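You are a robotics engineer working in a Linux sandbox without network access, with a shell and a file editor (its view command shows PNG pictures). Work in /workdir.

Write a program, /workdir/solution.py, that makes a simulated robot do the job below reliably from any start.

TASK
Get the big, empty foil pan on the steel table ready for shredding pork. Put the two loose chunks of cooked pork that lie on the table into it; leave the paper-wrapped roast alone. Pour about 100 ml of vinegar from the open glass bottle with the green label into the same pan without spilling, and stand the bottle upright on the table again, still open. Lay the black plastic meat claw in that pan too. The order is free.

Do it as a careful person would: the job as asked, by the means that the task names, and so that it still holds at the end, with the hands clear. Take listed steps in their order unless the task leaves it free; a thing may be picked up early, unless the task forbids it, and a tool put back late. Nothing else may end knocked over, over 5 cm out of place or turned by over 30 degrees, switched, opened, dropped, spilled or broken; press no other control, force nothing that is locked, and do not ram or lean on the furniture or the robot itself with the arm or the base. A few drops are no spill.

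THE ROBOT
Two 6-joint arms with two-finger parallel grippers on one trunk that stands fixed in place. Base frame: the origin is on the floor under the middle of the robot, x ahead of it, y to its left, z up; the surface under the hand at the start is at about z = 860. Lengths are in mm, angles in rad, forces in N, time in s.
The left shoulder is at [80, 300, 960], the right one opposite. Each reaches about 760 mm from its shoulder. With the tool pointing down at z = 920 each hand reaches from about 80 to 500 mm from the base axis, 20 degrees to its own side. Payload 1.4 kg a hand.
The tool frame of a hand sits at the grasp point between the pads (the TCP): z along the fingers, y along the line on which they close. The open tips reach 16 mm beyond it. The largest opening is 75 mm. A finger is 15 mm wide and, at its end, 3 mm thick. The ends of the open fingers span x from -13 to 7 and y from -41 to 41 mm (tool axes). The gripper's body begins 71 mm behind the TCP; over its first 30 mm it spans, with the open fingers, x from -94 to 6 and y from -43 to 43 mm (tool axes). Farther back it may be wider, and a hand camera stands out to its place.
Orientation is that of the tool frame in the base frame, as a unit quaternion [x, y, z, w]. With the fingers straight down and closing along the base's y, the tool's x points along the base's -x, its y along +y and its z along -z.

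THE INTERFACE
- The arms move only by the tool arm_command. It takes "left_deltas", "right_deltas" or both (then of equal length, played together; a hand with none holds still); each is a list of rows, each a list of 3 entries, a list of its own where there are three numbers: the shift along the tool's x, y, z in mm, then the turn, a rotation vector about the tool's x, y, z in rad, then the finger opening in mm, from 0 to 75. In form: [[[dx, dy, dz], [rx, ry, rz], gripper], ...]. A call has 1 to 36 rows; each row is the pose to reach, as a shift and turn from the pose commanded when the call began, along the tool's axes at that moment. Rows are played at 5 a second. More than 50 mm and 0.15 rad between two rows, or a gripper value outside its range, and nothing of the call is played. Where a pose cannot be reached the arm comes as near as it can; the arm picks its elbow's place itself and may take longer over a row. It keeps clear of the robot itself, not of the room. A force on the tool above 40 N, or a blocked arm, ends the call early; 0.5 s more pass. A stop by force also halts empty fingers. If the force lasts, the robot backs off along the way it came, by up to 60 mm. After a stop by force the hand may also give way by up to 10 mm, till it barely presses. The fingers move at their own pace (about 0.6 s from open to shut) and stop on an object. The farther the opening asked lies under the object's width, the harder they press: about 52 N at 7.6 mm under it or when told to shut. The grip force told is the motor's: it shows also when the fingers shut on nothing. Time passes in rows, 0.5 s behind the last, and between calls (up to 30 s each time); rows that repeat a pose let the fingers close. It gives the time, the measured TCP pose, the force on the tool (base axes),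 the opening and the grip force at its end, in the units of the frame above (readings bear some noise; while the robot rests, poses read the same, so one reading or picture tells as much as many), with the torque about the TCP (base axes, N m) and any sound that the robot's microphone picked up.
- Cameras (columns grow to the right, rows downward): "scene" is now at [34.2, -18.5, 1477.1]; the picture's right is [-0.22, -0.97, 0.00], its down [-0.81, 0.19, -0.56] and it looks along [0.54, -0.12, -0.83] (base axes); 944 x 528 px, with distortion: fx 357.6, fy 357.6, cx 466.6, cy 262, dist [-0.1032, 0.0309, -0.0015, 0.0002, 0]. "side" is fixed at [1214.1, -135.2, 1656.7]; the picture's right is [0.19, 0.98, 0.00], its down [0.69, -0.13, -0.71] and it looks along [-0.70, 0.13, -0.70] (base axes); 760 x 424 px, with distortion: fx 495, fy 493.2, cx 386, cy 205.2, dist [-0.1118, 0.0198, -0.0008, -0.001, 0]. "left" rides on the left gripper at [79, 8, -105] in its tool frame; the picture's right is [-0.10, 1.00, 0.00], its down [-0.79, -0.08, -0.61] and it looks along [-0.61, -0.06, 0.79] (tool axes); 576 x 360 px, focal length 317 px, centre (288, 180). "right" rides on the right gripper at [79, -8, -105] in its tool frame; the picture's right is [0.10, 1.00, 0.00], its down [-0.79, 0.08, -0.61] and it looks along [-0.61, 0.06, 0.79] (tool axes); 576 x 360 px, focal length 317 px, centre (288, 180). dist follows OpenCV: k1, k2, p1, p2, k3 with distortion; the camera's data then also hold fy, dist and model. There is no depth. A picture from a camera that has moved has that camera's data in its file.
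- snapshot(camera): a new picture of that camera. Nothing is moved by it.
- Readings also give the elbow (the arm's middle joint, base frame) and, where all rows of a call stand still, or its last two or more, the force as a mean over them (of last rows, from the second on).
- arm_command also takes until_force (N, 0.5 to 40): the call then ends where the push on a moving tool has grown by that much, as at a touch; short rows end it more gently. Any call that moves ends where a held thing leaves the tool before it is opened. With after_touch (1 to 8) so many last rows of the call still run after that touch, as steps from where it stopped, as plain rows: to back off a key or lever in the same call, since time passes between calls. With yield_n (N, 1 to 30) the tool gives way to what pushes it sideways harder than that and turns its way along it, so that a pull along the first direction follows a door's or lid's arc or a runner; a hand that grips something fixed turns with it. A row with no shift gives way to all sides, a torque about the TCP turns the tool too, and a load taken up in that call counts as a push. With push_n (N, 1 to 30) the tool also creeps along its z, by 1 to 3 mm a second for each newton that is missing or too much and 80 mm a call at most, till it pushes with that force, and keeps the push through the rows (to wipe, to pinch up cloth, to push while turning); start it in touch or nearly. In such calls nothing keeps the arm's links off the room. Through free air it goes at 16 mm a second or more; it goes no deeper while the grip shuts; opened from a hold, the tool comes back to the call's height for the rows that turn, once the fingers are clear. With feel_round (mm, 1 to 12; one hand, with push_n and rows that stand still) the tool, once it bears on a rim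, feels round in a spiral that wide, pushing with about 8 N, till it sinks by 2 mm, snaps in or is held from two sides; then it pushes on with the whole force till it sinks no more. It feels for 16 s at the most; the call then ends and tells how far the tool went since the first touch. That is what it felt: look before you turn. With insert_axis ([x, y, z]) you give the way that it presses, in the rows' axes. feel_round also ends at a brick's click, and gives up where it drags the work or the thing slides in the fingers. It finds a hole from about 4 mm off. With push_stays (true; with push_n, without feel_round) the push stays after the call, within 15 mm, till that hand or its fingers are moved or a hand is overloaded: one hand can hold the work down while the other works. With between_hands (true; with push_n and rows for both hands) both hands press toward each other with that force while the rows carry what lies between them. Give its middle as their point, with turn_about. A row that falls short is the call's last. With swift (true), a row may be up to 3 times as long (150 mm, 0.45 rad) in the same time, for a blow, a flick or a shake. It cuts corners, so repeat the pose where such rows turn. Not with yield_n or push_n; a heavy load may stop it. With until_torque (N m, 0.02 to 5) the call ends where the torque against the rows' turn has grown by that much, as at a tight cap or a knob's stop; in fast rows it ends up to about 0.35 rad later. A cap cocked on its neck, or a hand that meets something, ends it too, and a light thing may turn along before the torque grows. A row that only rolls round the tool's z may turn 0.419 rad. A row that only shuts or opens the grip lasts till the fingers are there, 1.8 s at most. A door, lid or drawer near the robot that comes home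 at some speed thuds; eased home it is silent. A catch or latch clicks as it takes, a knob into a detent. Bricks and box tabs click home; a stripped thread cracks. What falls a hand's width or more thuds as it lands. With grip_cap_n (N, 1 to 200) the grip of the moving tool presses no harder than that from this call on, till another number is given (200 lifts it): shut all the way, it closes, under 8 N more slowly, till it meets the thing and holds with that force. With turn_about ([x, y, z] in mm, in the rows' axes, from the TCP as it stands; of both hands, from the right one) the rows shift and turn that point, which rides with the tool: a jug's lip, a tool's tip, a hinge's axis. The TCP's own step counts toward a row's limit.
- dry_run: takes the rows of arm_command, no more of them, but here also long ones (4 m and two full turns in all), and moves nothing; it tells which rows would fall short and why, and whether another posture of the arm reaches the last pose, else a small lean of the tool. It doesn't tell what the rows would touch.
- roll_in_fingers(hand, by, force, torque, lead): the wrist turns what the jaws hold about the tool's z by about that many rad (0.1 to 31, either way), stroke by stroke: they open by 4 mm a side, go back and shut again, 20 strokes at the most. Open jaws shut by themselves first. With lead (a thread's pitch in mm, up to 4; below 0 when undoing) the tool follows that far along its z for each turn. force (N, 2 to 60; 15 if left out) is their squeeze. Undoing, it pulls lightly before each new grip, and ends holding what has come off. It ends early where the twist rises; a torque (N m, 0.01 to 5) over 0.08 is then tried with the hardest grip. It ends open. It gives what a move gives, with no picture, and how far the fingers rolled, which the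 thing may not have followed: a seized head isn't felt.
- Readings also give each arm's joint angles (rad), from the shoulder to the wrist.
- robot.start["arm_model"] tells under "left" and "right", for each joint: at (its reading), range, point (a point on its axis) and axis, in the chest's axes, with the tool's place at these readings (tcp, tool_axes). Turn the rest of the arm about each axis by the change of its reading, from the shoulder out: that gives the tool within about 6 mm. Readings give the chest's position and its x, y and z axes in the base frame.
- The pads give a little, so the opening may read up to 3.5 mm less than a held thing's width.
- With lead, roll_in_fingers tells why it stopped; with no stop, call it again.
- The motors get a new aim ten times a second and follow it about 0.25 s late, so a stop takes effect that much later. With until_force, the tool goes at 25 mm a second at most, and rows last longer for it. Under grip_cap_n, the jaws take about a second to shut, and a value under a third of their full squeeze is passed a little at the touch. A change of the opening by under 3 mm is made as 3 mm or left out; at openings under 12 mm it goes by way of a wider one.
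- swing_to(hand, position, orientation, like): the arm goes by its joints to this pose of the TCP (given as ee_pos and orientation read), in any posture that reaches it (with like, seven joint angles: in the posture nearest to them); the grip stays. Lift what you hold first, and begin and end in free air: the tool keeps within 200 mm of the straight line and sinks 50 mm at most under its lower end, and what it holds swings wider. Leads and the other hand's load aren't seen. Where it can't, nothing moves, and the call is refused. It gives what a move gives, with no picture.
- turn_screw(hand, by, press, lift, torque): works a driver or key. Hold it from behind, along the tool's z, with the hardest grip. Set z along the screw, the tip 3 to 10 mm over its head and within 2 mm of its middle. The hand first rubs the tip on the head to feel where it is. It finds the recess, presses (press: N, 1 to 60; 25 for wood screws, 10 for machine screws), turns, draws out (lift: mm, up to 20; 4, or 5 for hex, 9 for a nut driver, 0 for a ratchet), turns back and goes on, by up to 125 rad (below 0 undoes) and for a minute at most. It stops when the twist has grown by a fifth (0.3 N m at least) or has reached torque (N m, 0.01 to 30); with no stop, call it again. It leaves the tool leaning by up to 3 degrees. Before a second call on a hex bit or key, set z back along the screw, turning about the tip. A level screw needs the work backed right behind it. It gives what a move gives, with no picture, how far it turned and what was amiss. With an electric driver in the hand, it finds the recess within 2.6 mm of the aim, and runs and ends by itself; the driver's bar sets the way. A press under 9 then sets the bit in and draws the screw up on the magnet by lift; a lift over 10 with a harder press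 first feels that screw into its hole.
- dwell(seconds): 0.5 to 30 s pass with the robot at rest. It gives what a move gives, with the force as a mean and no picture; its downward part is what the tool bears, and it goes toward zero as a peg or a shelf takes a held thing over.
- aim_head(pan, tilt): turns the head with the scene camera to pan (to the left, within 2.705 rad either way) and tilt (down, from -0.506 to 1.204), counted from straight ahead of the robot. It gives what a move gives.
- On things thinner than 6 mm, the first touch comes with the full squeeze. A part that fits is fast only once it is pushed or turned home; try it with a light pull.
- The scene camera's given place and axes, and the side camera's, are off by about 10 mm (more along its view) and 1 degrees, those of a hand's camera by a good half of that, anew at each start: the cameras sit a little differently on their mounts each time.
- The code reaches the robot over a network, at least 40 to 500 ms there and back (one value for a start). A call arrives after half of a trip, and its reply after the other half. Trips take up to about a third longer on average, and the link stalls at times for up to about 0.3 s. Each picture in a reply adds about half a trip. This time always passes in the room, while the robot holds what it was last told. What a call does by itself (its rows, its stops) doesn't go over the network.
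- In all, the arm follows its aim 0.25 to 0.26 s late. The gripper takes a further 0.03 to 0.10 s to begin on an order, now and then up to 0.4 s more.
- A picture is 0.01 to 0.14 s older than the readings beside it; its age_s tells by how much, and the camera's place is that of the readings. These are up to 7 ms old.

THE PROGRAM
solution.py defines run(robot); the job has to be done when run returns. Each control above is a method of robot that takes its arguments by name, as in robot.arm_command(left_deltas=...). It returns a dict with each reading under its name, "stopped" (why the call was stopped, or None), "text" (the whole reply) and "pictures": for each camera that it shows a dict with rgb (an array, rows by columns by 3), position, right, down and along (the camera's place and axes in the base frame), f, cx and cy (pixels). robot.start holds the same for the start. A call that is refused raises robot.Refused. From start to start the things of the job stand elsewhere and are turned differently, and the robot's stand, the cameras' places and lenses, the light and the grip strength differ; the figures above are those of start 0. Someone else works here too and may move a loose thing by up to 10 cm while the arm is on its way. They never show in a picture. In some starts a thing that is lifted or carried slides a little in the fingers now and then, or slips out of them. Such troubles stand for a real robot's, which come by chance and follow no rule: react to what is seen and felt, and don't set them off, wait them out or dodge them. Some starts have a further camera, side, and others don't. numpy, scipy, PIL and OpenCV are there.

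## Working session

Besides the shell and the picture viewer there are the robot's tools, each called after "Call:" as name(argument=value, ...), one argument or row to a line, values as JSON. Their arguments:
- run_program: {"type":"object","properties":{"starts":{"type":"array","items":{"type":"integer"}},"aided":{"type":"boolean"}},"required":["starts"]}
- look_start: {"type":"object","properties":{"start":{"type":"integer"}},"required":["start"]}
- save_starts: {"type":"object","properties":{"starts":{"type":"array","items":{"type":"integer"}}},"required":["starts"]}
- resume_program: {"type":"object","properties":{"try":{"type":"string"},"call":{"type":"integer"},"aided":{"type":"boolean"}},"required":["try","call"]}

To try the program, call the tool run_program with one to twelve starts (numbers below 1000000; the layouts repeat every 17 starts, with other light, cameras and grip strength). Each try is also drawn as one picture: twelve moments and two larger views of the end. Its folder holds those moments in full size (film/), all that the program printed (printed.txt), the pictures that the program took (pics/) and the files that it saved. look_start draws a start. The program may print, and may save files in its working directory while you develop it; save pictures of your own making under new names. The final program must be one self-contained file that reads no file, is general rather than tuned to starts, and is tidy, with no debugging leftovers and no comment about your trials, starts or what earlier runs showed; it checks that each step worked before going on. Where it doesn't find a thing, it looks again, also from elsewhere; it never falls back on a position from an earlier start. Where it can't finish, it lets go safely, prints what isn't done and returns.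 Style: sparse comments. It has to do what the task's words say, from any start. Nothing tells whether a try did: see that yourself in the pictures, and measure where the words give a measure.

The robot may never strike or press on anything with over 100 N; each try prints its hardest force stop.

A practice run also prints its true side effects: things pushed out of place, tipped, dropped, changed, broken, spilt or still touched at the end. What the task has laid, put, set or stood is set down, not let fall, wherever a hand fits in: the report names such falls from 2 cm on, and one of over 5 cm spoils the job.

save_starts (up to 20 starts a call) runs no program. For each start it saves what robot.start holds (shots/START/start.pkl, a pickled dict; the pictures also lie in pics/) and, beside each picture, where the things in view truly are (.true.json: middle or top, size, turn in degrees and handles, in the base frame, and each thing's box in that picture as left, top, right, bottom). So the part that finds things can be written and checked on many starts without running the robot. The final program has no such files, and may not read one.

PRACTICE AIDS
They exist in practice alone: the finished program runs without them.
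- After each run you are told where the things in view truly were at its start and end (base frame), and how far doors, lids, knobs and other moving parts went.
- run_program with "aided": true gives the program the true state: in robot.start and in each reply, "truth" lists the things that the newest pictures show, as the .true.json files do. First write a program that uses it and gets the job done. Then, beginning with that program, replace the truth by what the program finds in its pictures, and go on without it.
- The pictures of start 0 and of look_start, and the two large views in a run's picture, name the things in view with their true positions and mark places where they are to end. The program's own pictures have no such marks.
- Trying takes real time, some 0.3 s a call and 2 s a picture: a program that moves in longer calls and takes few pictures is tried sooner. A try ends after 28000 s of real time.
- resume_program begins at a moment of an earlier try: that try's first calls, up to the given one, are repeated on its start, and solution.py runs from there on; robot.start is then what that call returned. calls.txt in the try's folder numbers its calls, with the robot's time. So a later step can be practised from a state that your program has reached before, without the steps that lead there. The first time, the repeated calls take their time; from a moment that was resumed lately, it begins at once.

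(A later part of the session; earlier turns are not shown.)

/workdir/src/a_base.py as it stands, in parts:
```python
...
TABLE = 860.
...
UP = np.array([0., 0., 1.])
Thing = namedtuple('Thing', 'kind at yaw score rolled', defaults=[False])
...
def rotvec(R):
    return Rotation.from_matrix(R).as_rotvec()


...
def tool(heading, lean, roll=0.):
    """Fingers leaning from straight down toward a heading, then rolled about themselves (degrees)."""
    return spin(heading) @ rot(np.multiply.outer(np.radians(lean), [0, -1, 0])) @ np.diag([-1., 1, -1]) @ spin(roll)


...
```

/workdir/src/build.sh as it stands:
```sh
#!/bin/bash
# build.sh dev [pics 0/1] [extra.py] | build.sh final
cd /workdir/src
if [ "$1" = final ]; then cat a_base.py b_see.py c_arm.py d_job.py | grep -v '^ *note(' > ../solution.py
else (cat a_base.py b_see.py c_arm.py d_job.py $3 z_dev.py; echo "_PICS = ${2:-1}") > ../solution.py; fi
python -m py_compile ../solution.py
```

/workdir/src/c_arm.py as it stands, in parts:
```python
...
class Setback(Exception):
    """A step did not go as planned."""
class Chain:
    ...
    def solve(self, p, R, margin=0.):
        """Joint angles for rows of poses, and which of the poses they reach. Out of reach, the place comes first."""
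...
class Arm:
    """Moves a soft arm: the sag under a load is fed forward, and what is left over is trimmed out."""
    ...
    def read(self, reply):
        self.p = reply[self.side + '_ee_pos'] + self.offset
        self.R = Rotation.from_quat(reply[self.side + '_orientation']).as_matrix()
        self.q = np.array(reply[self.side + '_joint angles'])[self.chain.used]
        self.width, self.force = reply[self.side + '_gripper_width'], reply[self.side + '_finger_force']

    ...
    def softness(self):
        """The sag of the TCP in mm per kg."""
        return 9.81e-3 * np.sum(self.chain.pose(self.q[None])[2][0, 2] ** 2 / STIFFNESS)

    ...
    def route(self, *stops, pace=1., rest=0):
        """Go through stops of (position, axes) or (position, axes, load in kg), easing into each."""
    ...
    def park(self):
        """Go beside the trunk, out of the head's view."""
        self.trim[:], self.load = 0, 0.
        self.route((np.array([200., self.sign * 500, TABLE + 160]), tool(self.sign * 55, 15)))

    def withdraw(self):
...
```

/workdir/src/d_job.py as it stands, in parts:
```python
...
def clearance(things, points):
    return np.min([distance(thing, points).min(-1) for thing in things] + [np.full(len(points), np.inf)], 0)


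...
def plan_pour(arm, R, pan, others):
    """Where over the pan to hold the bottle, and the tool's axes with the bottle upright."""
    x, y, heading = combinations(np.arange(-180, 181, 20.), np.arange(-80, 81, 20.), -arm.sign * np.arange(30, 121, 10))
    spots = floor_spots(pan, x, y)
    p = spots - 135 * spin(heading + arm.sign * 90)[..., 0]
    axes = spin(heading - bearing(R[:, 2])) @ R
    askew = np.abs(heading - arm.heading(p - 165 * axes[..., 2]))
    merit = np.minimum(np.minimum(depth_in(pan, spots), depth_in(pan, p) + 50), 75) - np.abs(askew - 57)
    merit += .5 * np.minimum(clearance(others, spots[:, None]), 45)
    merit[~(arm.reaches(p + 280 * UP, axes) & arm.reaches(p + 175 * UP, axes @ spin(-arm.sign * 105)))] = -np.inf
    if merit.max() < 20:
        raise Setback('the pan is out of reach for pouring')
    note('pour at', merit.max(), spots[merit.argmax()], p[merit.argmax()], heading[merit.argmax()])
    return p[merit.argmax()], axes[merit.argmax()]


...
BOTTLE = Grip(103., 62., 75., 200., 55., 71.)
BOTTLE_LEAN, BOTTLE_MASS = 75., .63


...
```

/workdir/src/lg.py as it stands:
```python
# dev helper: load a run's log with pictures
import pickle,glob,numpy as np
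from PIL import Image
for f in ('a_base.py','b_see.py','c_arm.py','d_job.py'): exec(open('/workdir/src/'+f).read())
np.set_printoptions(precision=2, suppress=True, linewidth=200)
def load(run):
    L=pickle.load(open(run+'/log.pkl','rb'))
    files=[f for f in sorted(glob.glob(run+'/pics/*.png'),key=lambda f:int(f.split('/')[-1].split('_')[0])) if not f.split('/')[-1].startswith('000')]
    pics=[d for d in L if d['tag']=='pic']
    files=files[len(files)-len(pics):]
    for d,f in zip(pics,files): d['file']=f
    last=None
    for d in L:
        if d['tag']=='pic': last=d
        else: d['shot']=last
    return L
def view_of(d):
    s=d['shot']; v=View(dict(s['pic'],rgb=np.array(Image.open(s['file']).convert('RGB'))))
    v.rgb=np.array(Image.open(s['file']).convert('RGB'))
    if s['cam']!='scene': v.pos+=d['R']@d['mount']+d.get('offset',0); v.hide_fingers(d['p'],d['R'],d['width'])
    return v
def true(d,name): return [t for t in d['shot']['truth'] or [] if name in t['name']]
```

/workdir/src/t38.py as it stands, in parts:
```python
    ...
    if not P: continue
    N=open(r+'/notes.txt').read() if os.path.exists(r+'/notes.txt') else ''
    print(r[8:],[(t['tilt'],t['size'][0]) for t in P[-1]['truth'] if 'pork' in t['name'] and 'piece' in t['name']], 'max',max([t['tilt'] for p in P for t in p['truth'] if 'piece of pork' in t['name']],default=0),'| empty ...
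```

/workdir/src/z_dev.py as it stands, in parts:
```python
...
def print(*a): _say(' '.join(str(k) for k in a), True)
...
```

```bash
cd /workdir/runs && grep -n -E "bottle|Setback|TEXT|pour at|full|sip|tilted|sink|stood|stand" 027_start341/notes.txt | grep -v survey | cut -c1-200 | sed -n 1,34p; grep "pour at" 02[567]*/notes.txt | cut -c1-130 | awk '{print $1,$5,$6,$7,$8,$9,$10,$11,$12,$13,$14,$15}' | sed 's/notes.txt//' | head -40
```

```text
59:#108 t168 bottle [547.73 285.04 866.17] [ 0.03 -0.    1.  ] 1.732 | p[ 457.4  398.7 1012.2] e[ 0.5  0.1 -0.8] r[-0.3 -0.   0.1] w75.0 f0 load0.000
60:#111 t172 bottle [542.95 278.52 868.81] [0.04 0.02 1.  ] 1.398 | p[483.3 374.3 981.6] e[-1.3 -0.9 -2.5] r[-0.5  0.4 -0.1] w75.0 f0 load0.000
61:#116 t176 bottle [540.7  277.61 870.22] [0.03 0.03 1.  ] 1.419 | p[504.6 336.7 972. ] e[-0.3 -0.7  0.3] r[-0.1 -0.1 -0.1] w75.0 f0 load0.000
62:#121 t181 bottle [541.42 275.45 869.56] [0.01 0.05 1.  ] 1.376 | p[513.2 318.2 969.8] e[-2.2 -0.4 -3.3] r[ 0.2  0.4 -0.1] w75.0 f0 load0.000
63:#126 t185 bottle [539.71 274.61 870.18] [0.02 0.04 1.  ] 1.310 | p[530.  298.5 972.7] e[ 1.1 -0.   0.2] r[ 0.1 -0.  -0. ] w75.0 f0 load0.000
64:#130 t190 bottle shut  | p[541.8 281.6 974. ] e[1.6 0.4 0.9] r[ 0.  -0.2  0. ] w64.9 f52 load0.000
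69:#133 t193 bottle lifted 0.000 | p[541.  281.3 998.4] e[ -0.8  -0.3 -10.6] r[-0.6  1.2 -0.1] w64.9 f51 load0.630
72:#135 t197 bottle lifted -0.750 | p[ 542.9  281.3 1100.5] e[ 1.1 -0.3 -8.5] r[-0.5  1.  -0.2] w64.9 f52 load0.630
74:#137 t199 pour at 77.692 [708.    46.62 860.  ] [581.14   0.44 860.  ] -70
77:#139 t205 full 316.500 | p[ 580.1    2.4 1083.5] e[-1.   2.   3.5] r[-0.1 -0.7  0.2] w64.9 f52 load0.630
79:#143 t215 tilted 88.411 | p[ 580.8   -0.5 1035.9] e[-0.3 -0.9  0.9] r[ 0.9 -1.4  0.5] w64.9 f52 load0.630
80:#144 TEXT stopped in row 23 (left hand): the arm was blocked; the commanded pose is now the measured one []
81:Setback: stopped in row 23 (left hand): the arm was blocked; the commanded pose is now the measured one
84:#151 t233 above stand  | p[542.3 283.1 995.8] e[0.5 1.5 1. ] r[ 0.3 -0.2  0.1] w64.9 f52 load0.630
85:#153 t237 sink  | p[538.3 283.3 976.4] e[ -3.5   1.7 -10.2] r[1.  2.5 0.7] w64.9 f52 load0.000
86:#154 t238 sink  | p[541.4 283.8 975.9] e[-0.4  2.2 -0.5] r[1.1 1.7 0.7] w64.9 f52 load0.000
87:#156 t239 stood  | p[543.  282.4 975.7] e[ 1.2  0.8 -0.7] r[ 0.3 -0.   0.4] w64.9 f53 load0.000
90:#169 t262 bottle [548.86 285.18 866.77] [ 0.03 -0.01  1.  ] 1.685 | p[ 456.6  397.7 1013.9] e[-0.3 -0.9  0.9] r[-0.1 -0.9  0. ] w74.8 f0 load0.000
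91:#173 t267 bottle [543.85 279.85 869.59] [0.04 0.02 1.  ] 1.436 | p[488.5 374.7 984. ] e[ 2.8 -0.6 -0.7] r[ 0.2 -1.7  0. ] w74.8 f0 load0.000
92:#178 t272 bottle [541.9  280.43 869.98] [0.02 0.03 1.  ] 1.490 | p[507.7 338.7 969.4] e[ 2.  -0.  -3.1] r[-0.1 -0.5 -0.2] w74.8 f0 load0.000
93:#183 t277 bottle [541.21 277.03 870.66] [0.02 0.05 1.  ] 1.466 | p[518.3 320.2 971.2] e[ 2.1 -0.9 -1.7] r[-0.2 -0.4  0.2] w74.8 f0 load0.000
94:#188 t281 bottle [552.64 261.74 873.44] [0.   0.1  0.99] 1.261 | p[534.  301.4 974. ] e[4.6 0.8 0.4] r[ 0.3 -2.1  0.1] w74.8 f0 load0.000
95:#192 t286 bottle shut  | p[556.3 269.4 978.2] e[ 1.5 -0.2  2. ] r[-0.1 -1.3 -0.1] w62.5 f52 load0.000
100:#195 t290 bottle lifted 4.500 | p[ 570.9  264.1 1023.1] e[14.6 -5.3  9.9] r[-4.3 -5.5 -0.9] w62.5 f52 load0.630
103:#197 t293 bottle lifted 4.500 | p[ 561.3  269.2 1122.1] e[ 5.  -0.2  8.9] r[-4.7 -5.4 -1.1] w62.5 f52 load0.630
105:#199 t295 pour at 86.264 [708.    26.65 860.  ] [581.14 -19.52 860.  ] -70
108:#201 t302 full 316.500 | p[ 575.1  -18.8 1124.2] e[-6.   0.7 44.2] r[-4.  -7.1 -1.7] w62.5 f52 load0.630
110:#205 t311 tilted 86.911 | p[ 582.1  -25.1 1088.9] e[ 1.  -5.6 53.9] r[ -3.7 -10.1  -1.8] w62.5 f52 load0.630
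113:#207 t317 sip 86.911 -1.500 30.750 | p[ 581.8  -21.2 1109.7] e[ 0.7 -1.7 29.7] r[-3.3 -5.5 -1.3] w62.5 f52 load0.631
114:#210 t326 tilted 89.911 | p[ 583.1  -25.1 1088.1] e[ 2.  -5.6 53.1] r[ -3.6 -10.1  -1.8] w62.5 f53 load0.631
115:#211 TEXT stopped in row 23 (left hand): the arm was blocked; the commanded pose is now the measured one []
116:Setback: stopped in row 23 (left hand): the arm was blocked; the commanded pose is now the measured one
119:#218 t344 above stand  | p[556.1 269.1 992.3] e[-0.2 -0.3 -1.7] r[-0.   0.1  0.1] w62.5 f52 load0.631
120:#220 t348 sink  | p[555.7 269.4 979.8] e[-0.6  0.  -7.6] r[1.4 1.3 0.5] w62.5 f52 load0.000
025_start300/:#154 92.357 [706.02 44.28 860. ] [579.17 -1.89 860. ] -70 
025_start301/:#131 68.163 [ 561.03 -100.55 860. ] [ 426.03 -100.55 860. ]
025_start302/:#131 91.889 [711.44 65.6 860. ] [584.58 19.43 860. ] -70 
025_start303/:#140 89.155 [709.36 38.68 860. ] [582.5 -7.49 860. ] -70 
025_start304/:#159 76.007 [700.3 18.96 860. ] [573.44 -27.21 860. ] -70 
025_start305/:#131 93.076 [700.99 52.31 860. ] [574.13 6.14 860. ] -70 
025_start306/:#158 84.446 [690.17 20.06 860. ] [563.32 -26.12 860. ] -70 
025_start307/:#206 78.051 [685.78 29.66 860. ] [558.92 -16.51 860. ] -70 
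025_start308/:#127 93.027 [695.81 53.38 860. ] [568.96 7.2 860. ] -70 
025_start309/:#231 78.147 [555.44 28.47 860. ] [422.49 5.03 860. ] -80 
025_start39/:#145 93.110 [593.51 94.1 860. ] [466.65 47.93 860. ] -70 
025_start63/:#134 71.889 [653.26 -70.35 860. ] [520.31 -93.79 860. ] -80 
026_start306/:#131 84.775 [702.73 20.77 860. ] [575.87 -25.4 860. ] -70 
026_start309/:#132 93.152 [710.44 49.96 860. ] [583.58 3.79 860. ] -70 
026_start311/:#129 83.816 [710.5 57.86 860. ] [583.64 11.69 860. ] -70 
026_start315/:#135 80.834 [738.24 137.28 860. ] [621.33 69.78 860. ] -60 
026_start318/:#135 68.199 [ 566.28 -104.91 860. ] [ 431.28 -104.91 860. ]
026_start319/:#191 88.878 [723.06 133.65 860. ] [606.15 66.15 860. ] -60 
026_start328/:#158 93.670 [712.63 53.89 860. ] [585.78 7.72 860. ] -70 
026_start332/:#144 93.507 [579.52 114.21 860. ] [452.66 68.04 860. ] -70 
026_start336/:#146 88.830 [735.38 130.24 860. ] [618.47 62.74 860. ] -60 
026_start39/:#161 91.561 [594.3 118.24 860. ] [467.45 72.06 860. ] -70 
027_start328/:#135 82.089 [728.75 126.35 860. ] [611.84 58.85 860. ] -60 
027_start332/:#157 91.003 [564.06 111.79 860. ] [437.2 65.61 860. ] -70 
027_start340/:#134 82.983 [706.69 27.62 860. ] [579.83 -18.56 860. ] -70 
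027_start341/:#137 77.692 [708. 46.62 860. ] [581.14 0.44 860. ] -70 
027_start341/:#199 86.264 [708. 26.65 860. ] [581.14 -19.52 860. ] -70 
027_start341/:#267 86.281 [708. 26.63 860. ] [581.14 -19.54 860. ] -70 
027_start341/:#330 86.295 [708. 26.63 860. ] [581.14 -19.55 860. ] -70 
027_start341/:#393 86.291 [708.1 26.38 860. ] [581.24 -19.79 860. ] -70 
027_start342/:#140 72.807 [572.83 -44.18 860. ] [437.83 -44.18 860. ] -90 
027_start345/:#131 80.443 [568.47 110.57 860. ] [441.61 64.4 860. ] -70 
027_start349/:#141 81.516 [566.95 44.8 860. ] [434.01 21.35 860. ] -80 
027_start352/:#191 66.528 [ 563.75 -101.26 860. ] [ 428.75 -101.26 860. ]
027_start353/:#127 85.034 [710.08 55.34 860. ] [583.22 9.17 860. ] -70 
027_start362/:#134 83.748 [722.33 121.03 860. ] [595.47 74.86 860. ] -70 
027_start366/:#138 86.917 [738.13 128.3 860. ] [621.21 60.8 860. ] -60 
027_start39/:#159 91.735 [580.73 112.42 860. ] [453.87 66.25 860. ] -70 
```

View /workdir/runs/027_start341/film.png

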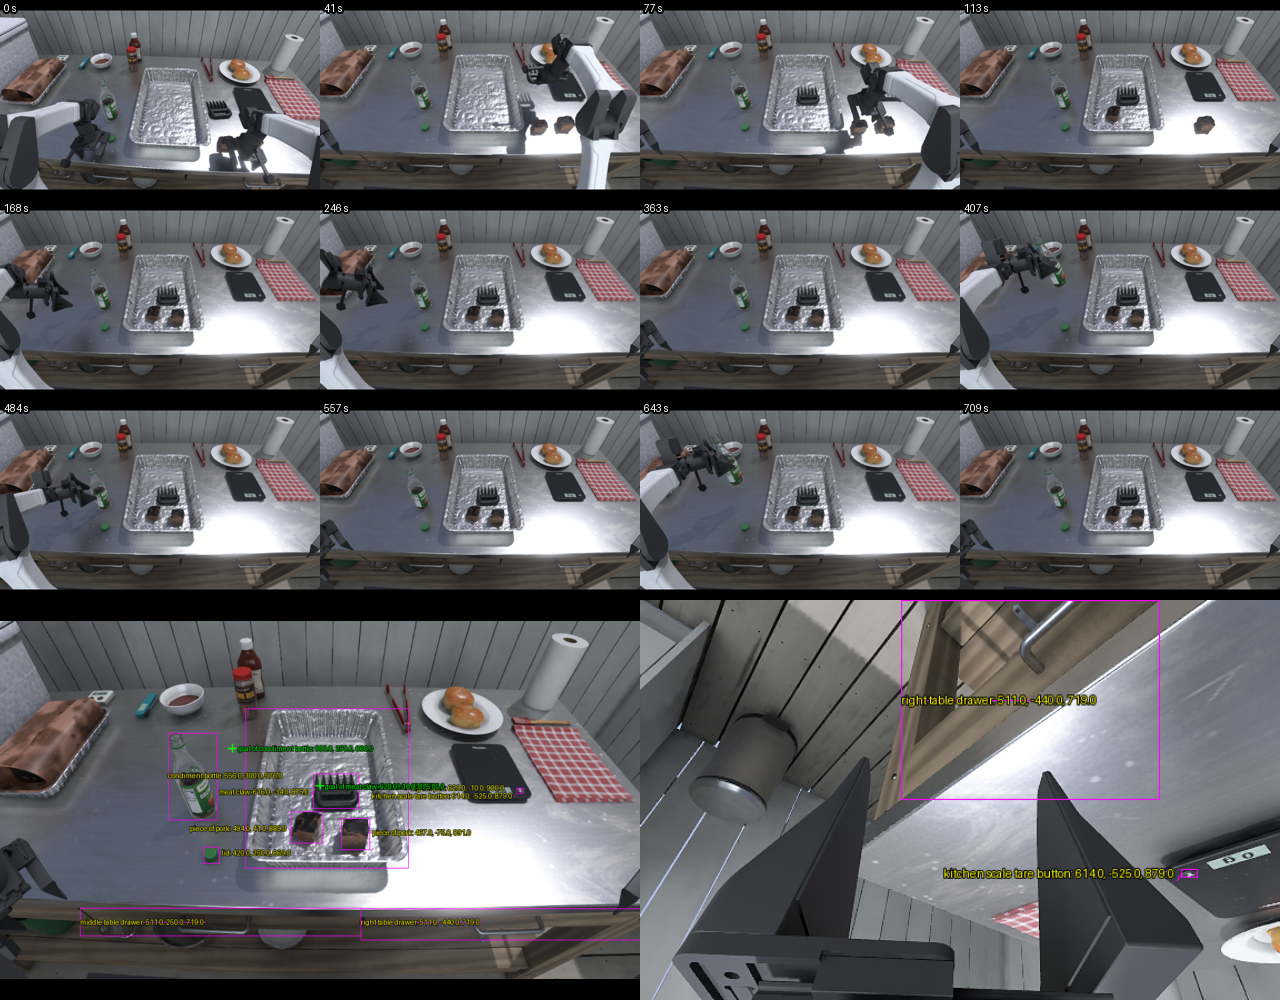

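```bash
cd /workdir/src; cat > t56.py <<'E'
exec(open('lg.py').read())
rows=[]
for r in sorted(glob.glob('../runs/02[01567]*')):
    L=load(r); A=[d for d in L if d['tag'] in('sip','full','tilted')]
    if not A: continue
    def f(d): return round(np.linalg.norm(d['sent'][0]-d['p'])),round(np.degrees(np.linalg.norm(rotvec(d['sent'][1]@d['R'].T))))
    rows.append((max(f(d)[0] for d in A),r[8:],[(d['tag'][0],)+f(d) for d in A[:5]],round(A[0]['soft']),A[0]['q'].round(2).tolist()))
rows.sort(reverse=True)
for k in rows[:8]+rows[-3:]: print(k)
E
python t56.py; grep -B2 -A8 "^#144 TEXT" ../runs/027_start341/notes.txt | cut -c1-170; sed -n 141,152p ../runs/027_start341/calls.txt
```

```text
(81, '026_start319', [('f', 70, 12), ('t', 55, 8), ('s', 81, 13), ('t', 54, 8), ('s', 81, 13)], 88, [0.22, 0.56, 1.23, 0.18, 0.78, -0.26])
(77, '026_start315', [('f', 63, 11), ('t', 48, 8), ('s', 77, 13), ('t', 49, 8), ('s', 74, 13)], 91, [0.2, 0.62, 1.13, 0.22, 0.77, -0.3])
(75, '027_start366', [('f', 63, 11), ('t', 49, 8), ('s', 75, 13), ('t', 49, 8), ('s', 71, 12)], 92, [0.22, 0.62, 1.12, 0.2, 0.78, -0.27])
(75, '027_start353', [('f', 61, 11), ('t', 51, 7), ('s', 75, 13), ('t', 48, 8), ('s', 69, 11)], 86, [0.3, 0.63, 1.1, 0.27, 0.71, -0.29])
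(75, '027_start340', [('f', 60, 11), ('t', 47, 7), ('s', 75, 12), ('t', 46, 7), ('s', 71, 12)], 91, [0.36, 0.64, 1.09, 0.23, 0.75, -0.3])
(75, '025_start304', [('f', 62, 11), ('t', 46, 7), ('s', 75, 12), ('t', 48, 7), ('s', 71, 12)], 91, [0.38, 0.65, 1.08, 0.24, 0.77, -0.24])
(74, '025_start308', [('f', 60, 11), ('t', 45, 7), ('s', 74, 13), ('t', 44, 7), ('s', 71, 12)], 85, [0.32, 0.57, 1.19, 0.24, 0.72, -0.32])
(74, '025_start306', [('f', 57, 11), ('t', 45, 7), ('s', 71, 12), ('t', 44, 7), ('s', 74, 12)], 91, [0.39, 0.59, 1.16, 0.19, 0.77, -0.3])
(52, '026_start39', [('f', 51, 11), ('t', 32, 6), ('s', 52, 11), ('t', 31, 5), ('s', 47, 10)], 66, [0.24, 0.11, 1.81, 0.13, 0.64, -0.38])
(51, '025_start309', [('f', 44, 9), ('t', 32, 6), ('s', 50, 10), ('t', 32, 6), ('s', 51, 10)], 67, [0.41, 0.11, 1.81, 0.09, 0.63, -0.34])
(47, '027_start349', [('f', 44, 9), ('t', 29, 5), ('s', 46, 10), ('t', 28, 5), ('s', 47, 10)], 64, [0.36, 0.13, 1.78, 0.16, 0.59, -0.41])
#140 t205 over pan(628,-13 y-0 s0.70) | p[ 580.1    2.4 1083.5] e[-1.   2.   3.5] r[-0.1 -0.7  0.2] w64.9 f52 load0.630
#143 t215 tilted 88.411 | p[ 580.8   -0.5 1035.9] e[-0.3 -0.9  0.9] r[ 0.9 -1.4  0.5] w64.9 f52 load0.630
#144 TEXT stopped in row 23 (left hand): the arm was blocked; the commanded pose is now the measured one []
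Setback: stopped in row 23 (left hand): the arm was blocked; the commanded pose is now the measured one
#146 t227 gauge [-0.37  4.5   0.01 -0.02] 0.350 27.500 0.071
#146 t227 gauge [-0.37  4.5   0.01 -0.02] 0.350 5.750 0.316
#151 t233 above stand  | p[542.3 283.1 995.8] e[0.5 1.5 1. ] r[ 0.3 -0.2  0.1] w64.9 f52 load0.630
#153 t237 sink  | p[538.3 283.3 976.4] e[ -3.5   1.7 -10.2] r[1.  2.5 0.7] w64.9 f52 load0.000
#154 t238 sink  | p[541.4 283.8 975.9] e[-0.4  2.2 -0.5] r[1.1 1.7 0.7] w64.9 f52 load0.000
#156 t239 stood  | p[543.  282.4 975.7] e[ 1.2  0.8 -0.7] r[ 0.3 -0.   0.4] w64.9 f53 load0.000
#158 t241 let go  | p[545.  280.5 981.3] e[ 3.2 -1.1  4.9] r[ 0.3 -1.9 -0.8] w74.8 f0 load0.000
141 210.6 s arm_command
142 214.7 s arm_command
143 215.0 s snapshot
144 220.9 s arm_command
145 226.8 s arm_command
146 227.0 s snapshot
147 229.9 s arm_command
148 230.8 s arm_command
149 231.7 s arm_command
150 232.6 s arm_command
151 232.8 s snapshot
152 234.6 s arm_command
```

```bash
cd /workdir/src; python - <<'E'
s=open('c_arm.py').read()
s=s.replace('''        self.route((np.array([200., self.sign * 500, TABLE + 160]), tool(self.sign * 55, 15)))
''','''        p, R = np.array([200., self.sign * 500, TABLE + 160]), tool(self.sign * 55, 15)
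        self.route((p, R))
        note('parked', arm=self)
        if np.linalg.norm(np.r_[self.p - p, 250 * rotvec(self.R @ R.T)]) > 20:
            # A stop under load has moved the command by an unknown amount. The empty hand shows where it is.
            self.goal = self.sent = self.p, self.R
            self.route((p, R))
''')
open('c_arm.py','w').write(s)
s=open('d_job.py').read()
s=s.replace('''        raise Setback('the pan is out of reach for pouring')
''','''        raise Setback('the pan is out of reach for pouring')
    merit -= FAR * np.maximum(np.linalg.norm((p - arm.chain.points[0])[:, :2], axis=1) - 480, 0)  # It sags far out.
''').replace("BOTTLE_LEAN, BOTTLE_MASS = 75., .63","BOTTLE_LEAN, BOTTLE_MASS = 75., .63\nFAR = .4")
open('d_job.py','w').write(s)
E
cat > t57.py <<'E'
exec(open('lg.py').read())
st=pickle.load(open('../shots/0/start.pkl','rb'))
class Rb: start=st
arm=Arm(Rb,'left')
for r in sorted(glob.glob('../runs/02[67]*')):
    L=load(r); sv=None
    for d in L:
        if d['tag']=='bottle shut': R=d['R']; break
    txt=[l for l in open(r+'/notes.txt') if ' survey ' in l and int(l.split()[0][1:])<d['n']][-1]
    import re
    T=[Thing(k,np.array([float(x),float(y),860]),float(w),0) for k,x,y,w in re.findall(r'(\w+)\((-?\d+),(-?\d+) y(-?\d+)',txt)]
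    P=[]
    def note(tag,*a,**k): P.append(a)
    p,ax=plan_pour(arm,R,T[0],[t for t in T if t.kind in('pork','claw')])
    arm.q=arm.chain.solve((p+220*UP)[None],ax[None])[0][0]
    print(r[8:],round(P[0][0]),'lip in pan',(P[0][1]-T[0].at)[:2].round(),'p',p[:2].round(),P[0][3],'soft',round(arm.softness()),'clear',round(clearance([t for t in T if t.kind in('pork','claw')],P[0][1][None,None])[0]))
E
python t57.py
```

```text
026_start306 80 lip in pan [-60.  40.] p [429.  -2.] -80 soft 69 clear 10
026_start309 63 lip in pan [-59. -41.] p [417. -33.] -90 soft 64 clear -4
026_start311 78 lip in pan [-60.   0.] p [443.  51.] -70 soft 70 clear 14
026_start315 76 lip in pan [-60.  -1.] p [452.  48.] -70 soft 71 clear 10
026_start318 50 lip in pan [-81.  59.] p [410. -45.] -90 soft 67 clear 10
026_start319 83 lip in pan [-59. -41.] p [412.  28.] -80 soft 62 clear 23
026_start328 80 lip in pan [-60. -40.] p [420.  31.] -80 soft 63 clear 19
026_start332 94 lip in pan [-60.  19.] p [453.  68.] -70 soft 67 clear 39
026_start336 75 lip in pan [-60. -40.] p [422.  28.] -80 soft 63 clear 9
026_start39 91 lip in pan [-60.  20.] p [467.  72.] -70 soft 67 clear 33
027_start328 81 lip in pan [-60. -40.] p [436.  23.] -80 soft 65 clear 20
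027_start332 91 lip in pan [-60.  20.] p [437.  66.] -70 soft 67 clear 35
027_start340 78 lip in pan [-60.  40.] p [434.   4.] -80 soft 68 clear 8
027_start341 74 lip in pan [-60.  40.] p [435.   4.] -80 soft 67 clear 1
027_start342 69 lip in pan [-60.  40.] p [440.  13.] -80 soft 66 clear -6
027_start345 81 lip in pan [-60.  20.] p [441.  64.] -70 soft 67 clear 15
027_start349 81 lip in pan [-59. -41.] p [435.  21.] -80 soft 65 clear 20
027_start352 52 lip in pan [-81.  59.] p [408. -41.] -90 soft 66 clear 10
027_start353 80 lip in pan [-60. -40.] p [437.  32.] -80 soft 62 clear 21
027_start362 78 lip in pan [-60. -20.] p [429.  39.] -80 soft 62 clear 19
027_start366 79 lip in pan [-59. -41.] p [427.  23.] -80 soft 64 clear 16
027_start39 92 lip in pan [-60.  20.] p [454.  66.] -70 soft 68 clear 35
```

```bash
cd /workdir/src; cat > x7.py <<'E'


_plan_pour = plan_pour
FAR = 0.
def plan_pour(*a):
    global FAR
    out = _plan_pour(*a)
    FAR = .4
    return out
E
./build.sh dev 1 x7.py
```

```text
(no output)
```

Call:
run_program(
  starts=[341],
  aided=true,
)

```text
start 341: the program ran to its end; ended at 335 s after 192 calls; force stops 0; side effects: none; picture: runs/028_start341/film.png
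truly, at the start (base frame, mm): piece of pork middle [436.0, -260.0, 885.0], turned 0.0 degrees; big foil pan middle [630.0, -10.0, 900.0], turned 0.0 degrees; piece of pork middle [432.0, -380.0, 887.0], turned 0.0 degrees; condiment bottle middle [550.0, 280.0, 976.0], turned 0.0 degrees; carving table top [800.0, 250.0, 860.0], turned 0.0 degrees; meat claw middle [632.0, -266.0, 871.0], turned 8.0 degrees; lid middle [420.0, 250.0, 869.0], turned 0.0 degrees; middle table drawer middle [511.0, 250.0, 719.0], slid to 0.0 (shut 0.0, open 380.0); right table drawer middle [511.0, -440.0, 719.0], slid to 0.0 (shut 0.0, open 380.0); kitchen scale middle [700.0, -470.0, 869.0], turned -90.0 degrees
truly, at the end (base frame, mm): piece of pork middle [487.0, -58.0, 889.0], turned 79.0 degrees; big foil pan middle [628.0, -10.0, 900.0], turned 0.0 degrees; piece of pork middle [475.0, 38.0, 891.0], turned 95.0 degrees; condiment bottle middle [553.0, 279.0, 976.0], turned 0.0 degrees; carving table top [800.0, 250.0, 860.0], turned 0.0 degrees; meat claw middle [625.0, -30.0, 875.0], turned 1.0 degrees; lid middle [420.0, 250.0, 869.0], turned 0.0 degrees; right table drawer middle [511.0, -440.0, 719.0], slid to 0.0 (shut 0.0, open 380.0); kitchen scale tare button middle [614.0, -525.0, 879.0], slid to -0.0 (shut 0.0, open 2.0)
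truly, parts that move: middle table drawer slides from 0 (shut) to 380 (open) mm: 0 at the start, 0 to 0 on the way, 0 at the end; right table drawer slides from 0 (shut) to 380 (open) mm: 0 at the start, 0 to 0 on the way, 0 at the end; kitchen scale tare button slides from 0 (shut) to 2 (open) mm: -0 at the start, -0 to -0 on the way, -0 at the end
Setback: the pork is not where it was
Done, with 98 ml of vinegar.
```

```bash
cd /workdir/runs && grep -E "parked|Setback|pour at|full|sip|tilted|stood|stand|lifted" 028_start341/notes.txt | cut -c1-170
```

```text
#2 t5 parked  | p[ 198.6  498.1 1019.5] e[-1.4 -1.9 -0.5] r[-0.2  0.6  0. ] w75.0 f0 load0.000
#5 t10 parked  | p[ 199.5 -497.7 1019.2] e[-0.5  2.3 -0.8] r[0.2 0.3 0.4] w75.0 f0 load0.000
#27 t40 lifted  | p[ 586.1 -263.3  996.2] e[ -1.8   0.8 -18.1] r[-0.1  2.2 -0.3] w21.3 f19 load0.150
#39 t62 parked  | p[ 199.5 -498.  1018.5] e[-0.5  2.  -1.5] r[0.2 0.1 0.1] w39.2 f0 load0.000
Setback: the pork is not where it was
#48 t77 parked  | p[ 200.4 -498.9 1019.6] e[ 0.4  1.1 -0.4] r[0.  0.1 0.2] w75.0 f0 load0.000
#69 t104 lifted  | p[ 430.  -381.9 1022.6] e[-1.1  0.7 -3.9] r[-0.1  0.4 -0.1] w53.9 f8 load0.150
#81 t130 parked  | p[ 200.8 -497.6 1019.1] e[ 0.8  2.4 -0.9] r[ 0.2 -0.2  0.5] w71.7 f0 load0.000
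#102 t158 lifted  | p[ 492.2 -290.2 1020.6] e[-1.9 -0.3 -3.7] r[0.1 0.4 0. ] w53.5 f10 load0.150
#114 t181 parked  | p[ 200.5 -499.4 1018.5] e[ 0.5  0.6 -1.5] r[0.1 0.2 0.6] w71.5 f0 load0.000
#143 t216 bottle lifted -3.000 | p[540.  280.7 997.2] e[ -1.6  -0.7 -10.7] r[-0.6  1.3 -0.4] w64.9 f52 load0.630
#145 t220 bottle lifted -3.000 | p[ 542.2  281.  1098.4] e[ 0.6 -0.4 -9.5] r[-0.4  1.2 -0.2] w64.9 f52 load0.630
#147 t222 pour at 73.380 [567.98  25.58 860.  ] [435.03   2.13 860.  ] -80
#149 t229 full 317.250 | p[ 432.3    4.9 1080.2] e[-2.7  2.8  0.2] r[0.1 0.3 0.2] w64.9 f52 load0.630
#153 t238 tilted 88.384 | p[ 436.5    0.5 1039.7] e[ 1.5 -1.6  4.7] r[ 0.6 -2.3  0.3] w64.9 f52 load0.630
#155 t244 sip 88.384 0.750 0.750 | p[ 438.9    2.  1071.5] e[ 3.9 -0.1 -8.5] r[0.5 0.9 0.2] w64.9 f52 load0.629
#158 t253 tilted 91.384 | p[ 436.2   -0.3 1040.6] e[ 1.2 -2.4  5.6] r[ 0.3 -2.1  0.6] w64.9 f52 load0.629
#160 t259 sip 91.384 0.000 0.750 | p[ 438.9    1.5 1073.5] e[ 3.9 -0.6 -6.5] r[0.3 0.9 0.2] w64.9 f52 load0.629
#163 t269 tilted 94.384 | p[ 435.8    0.4 1039.4] e[ 0.8 -1.7  4.4] r[ 0.6 -2.1  0.4] w64.9 f52 load0.629
#165 t274 sip 94.384 29.250 30.000 | p[ 438.4    0.9 1076.7] e[ 3.4 -1.2 -3.3] r[0.2 0.4 0.2] w64.9 f52 load0.600
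#168 t284 tilted 96.558 | p[ 435.9    0.3 1040.1] e[ 0.9 -1.8  5.1] r[ 0.4 -1.6  0.4] w64.9 f52 load0.600
#170 t290 sip 96.558 50.250 80.250 | p[ 438.1    0.2 1078.7] e[ 3.1 -1.9 -1.3] r[-0.2 -0.2  0.1] w64.9 f52 load0.550
#173 t300 tilted 96.816 | p[ 435.4    0.5 1039.9] e[ 0.4 -1.6  4.9] r[ 0.5 -1.8  0.3] w64.9 f52 load0.550
#175 t306 sip 96.816 17.250 97.500 | p[ 439.2    0.9 1076.9] e[ 4.2 -1.2 -3.1] r[-0.   0.3  0.3] w64.9 f52 load0.532
#180 t316 above stand  | p[541.8 281.7 996.8] e[ 0.2  0.3 -0.4] r[ 0.4 -0.1  0.3] w64.9 f52 load0.532
#184 t321 stood  | p[542.7 282.  973.3] e[ 1.1  0.6 -1.6] r[ 0.2 -0.6 -0.1] w64.9 f52 load0.000
#190 t333 parked  | p[ 201.8  500.4 1021.6] e[1.8 0.4 1.6] r[ 0.3 -0.3 -0.5] w74.8 f0 load0.000
```

```bash
cd /workdir/src && ls -la && wc -l *.py && cat build.sh
```

```text
total 1892
drwxr-xr-x 2 agent agent    4096 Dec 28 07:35 .
drwxr-xr-x 9 agent agent    4096 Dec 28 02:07 ..
-rw-r--r-- 1 agent agent    2491 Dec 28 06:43 a_base.py
-rw-r--r-- 1 agent agent   18251 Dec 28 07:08 b_see.py
-rwxr-xr-x 1 agent agent     328 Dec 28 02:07 build.sh
-rw-r--r-- 1 agent agent   10100 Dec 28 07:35 c_arm.py
-rw-r--r-- 1 agent agent   38425 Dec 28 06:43 calib.pkl
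-rw-r--r-- 1 agent agent  317975 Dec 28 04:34 claws.pkl
-rw-r--r-- 1 agent agent   28293 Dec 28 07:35 d_job.py
-rw-r--r-- 1 agent agent  161496 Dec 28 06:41 heads.pkl
-rw-r--r-- 1 agent agent    1071 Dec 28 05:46 lg.py
-rw-r--r-- 1 agent agent 1050439 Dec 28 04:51 porks.pkl
-rw-r--r-- 1 agent agent     625 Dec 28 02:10 t1.py
-rw-r--r-- 1 agent agent     885 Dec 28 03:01 t10.py
-rw-r--r-- 1 agent agent     669 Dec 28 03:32 t11.py
-rw-r--r-- 1 agent agent     686 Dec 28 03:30 t12.py
-rw-r--r-- 1 agent agent    1235 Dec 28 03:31 t13.py
-rw-r--r-- 1 agent agent    1351 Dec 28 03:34 t14.py
-rw-r--r-- 1 agent agent    1511 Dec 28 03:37 t15.py
-rw-r--r-- 1 agent agent     883 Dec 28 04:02 t16.py
-rw-r--r-- 1 agent agent    2122 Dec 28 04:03 t17.py
-rw-r--r-- 1 agent agent    1810 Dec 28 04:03 t18.py
-rw-r--r-- 1 agent agent    1162 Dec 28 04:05 t19.py
-rw-r--r-- 1 agent agent     814 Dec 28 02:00 t2.py
-rw-r--r-- 1 agent agent    1702 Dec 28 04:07 t20.py
-rw-r--r-- 1 agent agent     364 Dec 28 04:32 t21.py
-rw-r--r-- 1 agent agent    1324 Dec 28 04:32 t22.py
-rw-r--r-- 1 agent agent     591 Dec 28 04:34 t23.py
-rw-r--r-- 1 agent agent     876 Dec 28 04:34 t24.py
-rw-r--r-- 1 agent agent     529 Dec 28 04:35 t25.py
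-rw-r--r-- 1 agent agent    1210 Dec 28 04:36 t26.py
-rw-r--r-- 1 agent agent     736 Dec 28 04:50 t27.py
-rw-r--r-- 1 agent agent     919 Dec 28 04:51 t28.py
-rw-r--r-- 1 agent agent    1796 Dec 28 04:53 t29.py
-rw-r--r-- 1 agent agent    2246 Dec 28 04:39 t3.py
-rw-r--r-- 1 agent agent     472 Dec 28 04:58 t30.py
-rw-r--r-- 1 agent agent     790 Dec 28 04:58 t31.py
-rw-r--r-- 1 agent agent    1067 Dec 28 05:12 t32.py
-rw-r--r-- 1 agent agent    1281 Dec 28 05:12 t33.py
-rw-r--r-- 1 agent agent     767 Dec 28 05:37 t34.py
-rw-r--r-- 1 agent agent    1150 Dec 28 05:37 t35.py
-rw-r--r-- 1 agent agent     892 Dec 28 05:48 t36.py
-rw-r--r-- 1 agent agent    1485 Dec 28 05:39 t37.py
-rw-r--r-- 1 agent agent     655 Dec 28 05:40 t38.py
-rw-r--r-- 1 agent agent    1114 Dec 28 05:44 t39.py
-rw-r--r-- 1 agent agent     434 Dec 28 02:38 t4.py
-rw-r--r-- 1 agent agent    1200 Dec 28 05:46 t40.py
-rw-r--r-- 1 agent agent     633 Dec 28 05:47 t41.py
-rw-r--r-- 1 agent agent    1296 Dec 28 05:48 t42.py
-rw-r--r-- 1 agent agent     924 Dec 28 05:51 t43.py
-rw-r--r-- 1 agent agent     730 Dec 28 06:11 t44.py
-rw-r--r-- 1 agent agent    1566 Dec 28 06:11 t45.py
-rw-r--r-- 1 agent agent    1415 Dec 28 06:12 t46.py
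-rw-r--r-- 1 agent agent    1236 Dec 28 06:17 t47.py
-rw-r--r-- 1 agent agent    1088 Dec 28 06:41 t48.py
-rw-r--r-- 1 agent agent    1127 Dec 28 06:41 t49.py
-rw-r--r-- 1 agent agent     572 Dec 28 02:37 t5.py
-rw-r--r-- 1 agent agent     692 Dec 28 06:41 t50.py
-rw-r--r-- 1 agent agent    1975 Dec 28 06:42 t51.py
-rw-r--r-- 1 agent agent    1474 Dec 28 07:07 t52.py
-rw-r--r-- 1 agent agent    2236 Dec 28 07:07 t53.py
-rw-r--r-- 1 agent agent     860 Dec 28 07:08 t54.py
-rw-r--r-- 1 agent agent    1558 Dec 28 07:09 t55.py
-rw-r--r-- 1 agent agent     503 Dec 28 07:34 t56.py
-rw-r--r-- 1 agent agent     894 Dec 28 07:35 t57.py
-rw-r--r-- 1 agent agent     718 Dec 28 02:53 t6.py
-rw-r--r-- 1 agent agent     220 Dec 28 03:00 t7.py
-rw-r--r-- 1 agent agent    1088 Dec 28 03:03 t8.py
-rw-r--r-- 1 agent agent     762 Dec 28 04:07 t9.py
-rw-r--r-- 1 agent agent    2405 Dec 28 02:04 test_hand.py
-rw-r--r-- 1 agent agent     892 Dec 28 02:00 test_head.py
-rw-r--r-- 1 agent agent     616 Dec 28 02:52 tr.py
-rw-r--r-- 1 agent agent    1171 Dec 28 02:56 x1.py
-rw-r--r-- 1 agent agent     145 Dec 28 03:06 x2.py
-rw-r--r-- 1 agent agent     418 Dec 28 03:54 x3.py
-rw-r--r-- 1 agent agent    2159 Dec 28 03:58 x4.py
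-rw-r--r-- 1 agent agent     134 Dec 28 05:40 x5.py
-rw-r--r-- 1 agent agent    1998 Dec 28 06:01 x6.py
-rw-r--r-- 1 agent agent     121 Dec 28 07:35 x7.py
-rw-r--r-- 1 agent agent    2425 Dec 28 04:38 z_dev.py
    80 a_base.py
   370 b_see.py
   216 c_arm.py
   580 d_job.py
    22 lg.py
    14 t1.py
    19 t10.py
    11 t11.py
    16 t12.py
    15 t13.py
    20 t14.py
    31 t15.py
    17 t16.py
    32 t17.py
    30 t18.py
    19 t19.py
    15 t2.py
    27 t20.py
     9 t21.py
    21 t22.py
    17 t23.py
    17 t24.py
    10 t25.py
    22 t26.py
    14 t27.py
    19 t28.py
    24 t29.py
    29 t3.py
     7 t30.py
    15 t31.py
    19 t32.py
    19 t33.py
    14 t34.py
    25 t35.py
    15 t36.py
    21 t37.py
     9 t38.py
    22 t39.py
    10 t4.py
    17 t40.py
    15 t41.py
    25 t42.py
    19 t43.py
    14 t44.py
    23 t45.py
    20 t46.py
    20 t47.py
    16 t48.py
    22 t49.py
    12 t5.py
    10 t50.py
    35 t51.py
    21 t52.py
    35 t53.py
    16 t54.py
    23 t55.py
     9 t56.py
    16 t57.py
    10 t6.py
     8 t7.py
    22 t8.py
    13 t9.py
    30 test_hand.py
    15 test_head.py
     8 tr.py
    20 x1.py
     4 x2.py
     9 x3.py
    40 x4.py
     8 x5.py
    33 x6.py
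     9 x7.py
    46 z_dev.py
  2535 total
#!/bin/bash
# build.sh dev [pics 0/1] [extra.py] | build.sh final
cd /workdir/src
if [ "$1" = final ]; then cat a_base.py b_see.py c_arm.py d_job.py | grep -v '^ *note(' > ../solution.py
else (cat a_base.py b_see.py c_arm.py d_job.py $3 z_dev.py; echo "_PICS = ${2:-1}") > ../solution.py; fi
python -m py_compile ../solution.py
```

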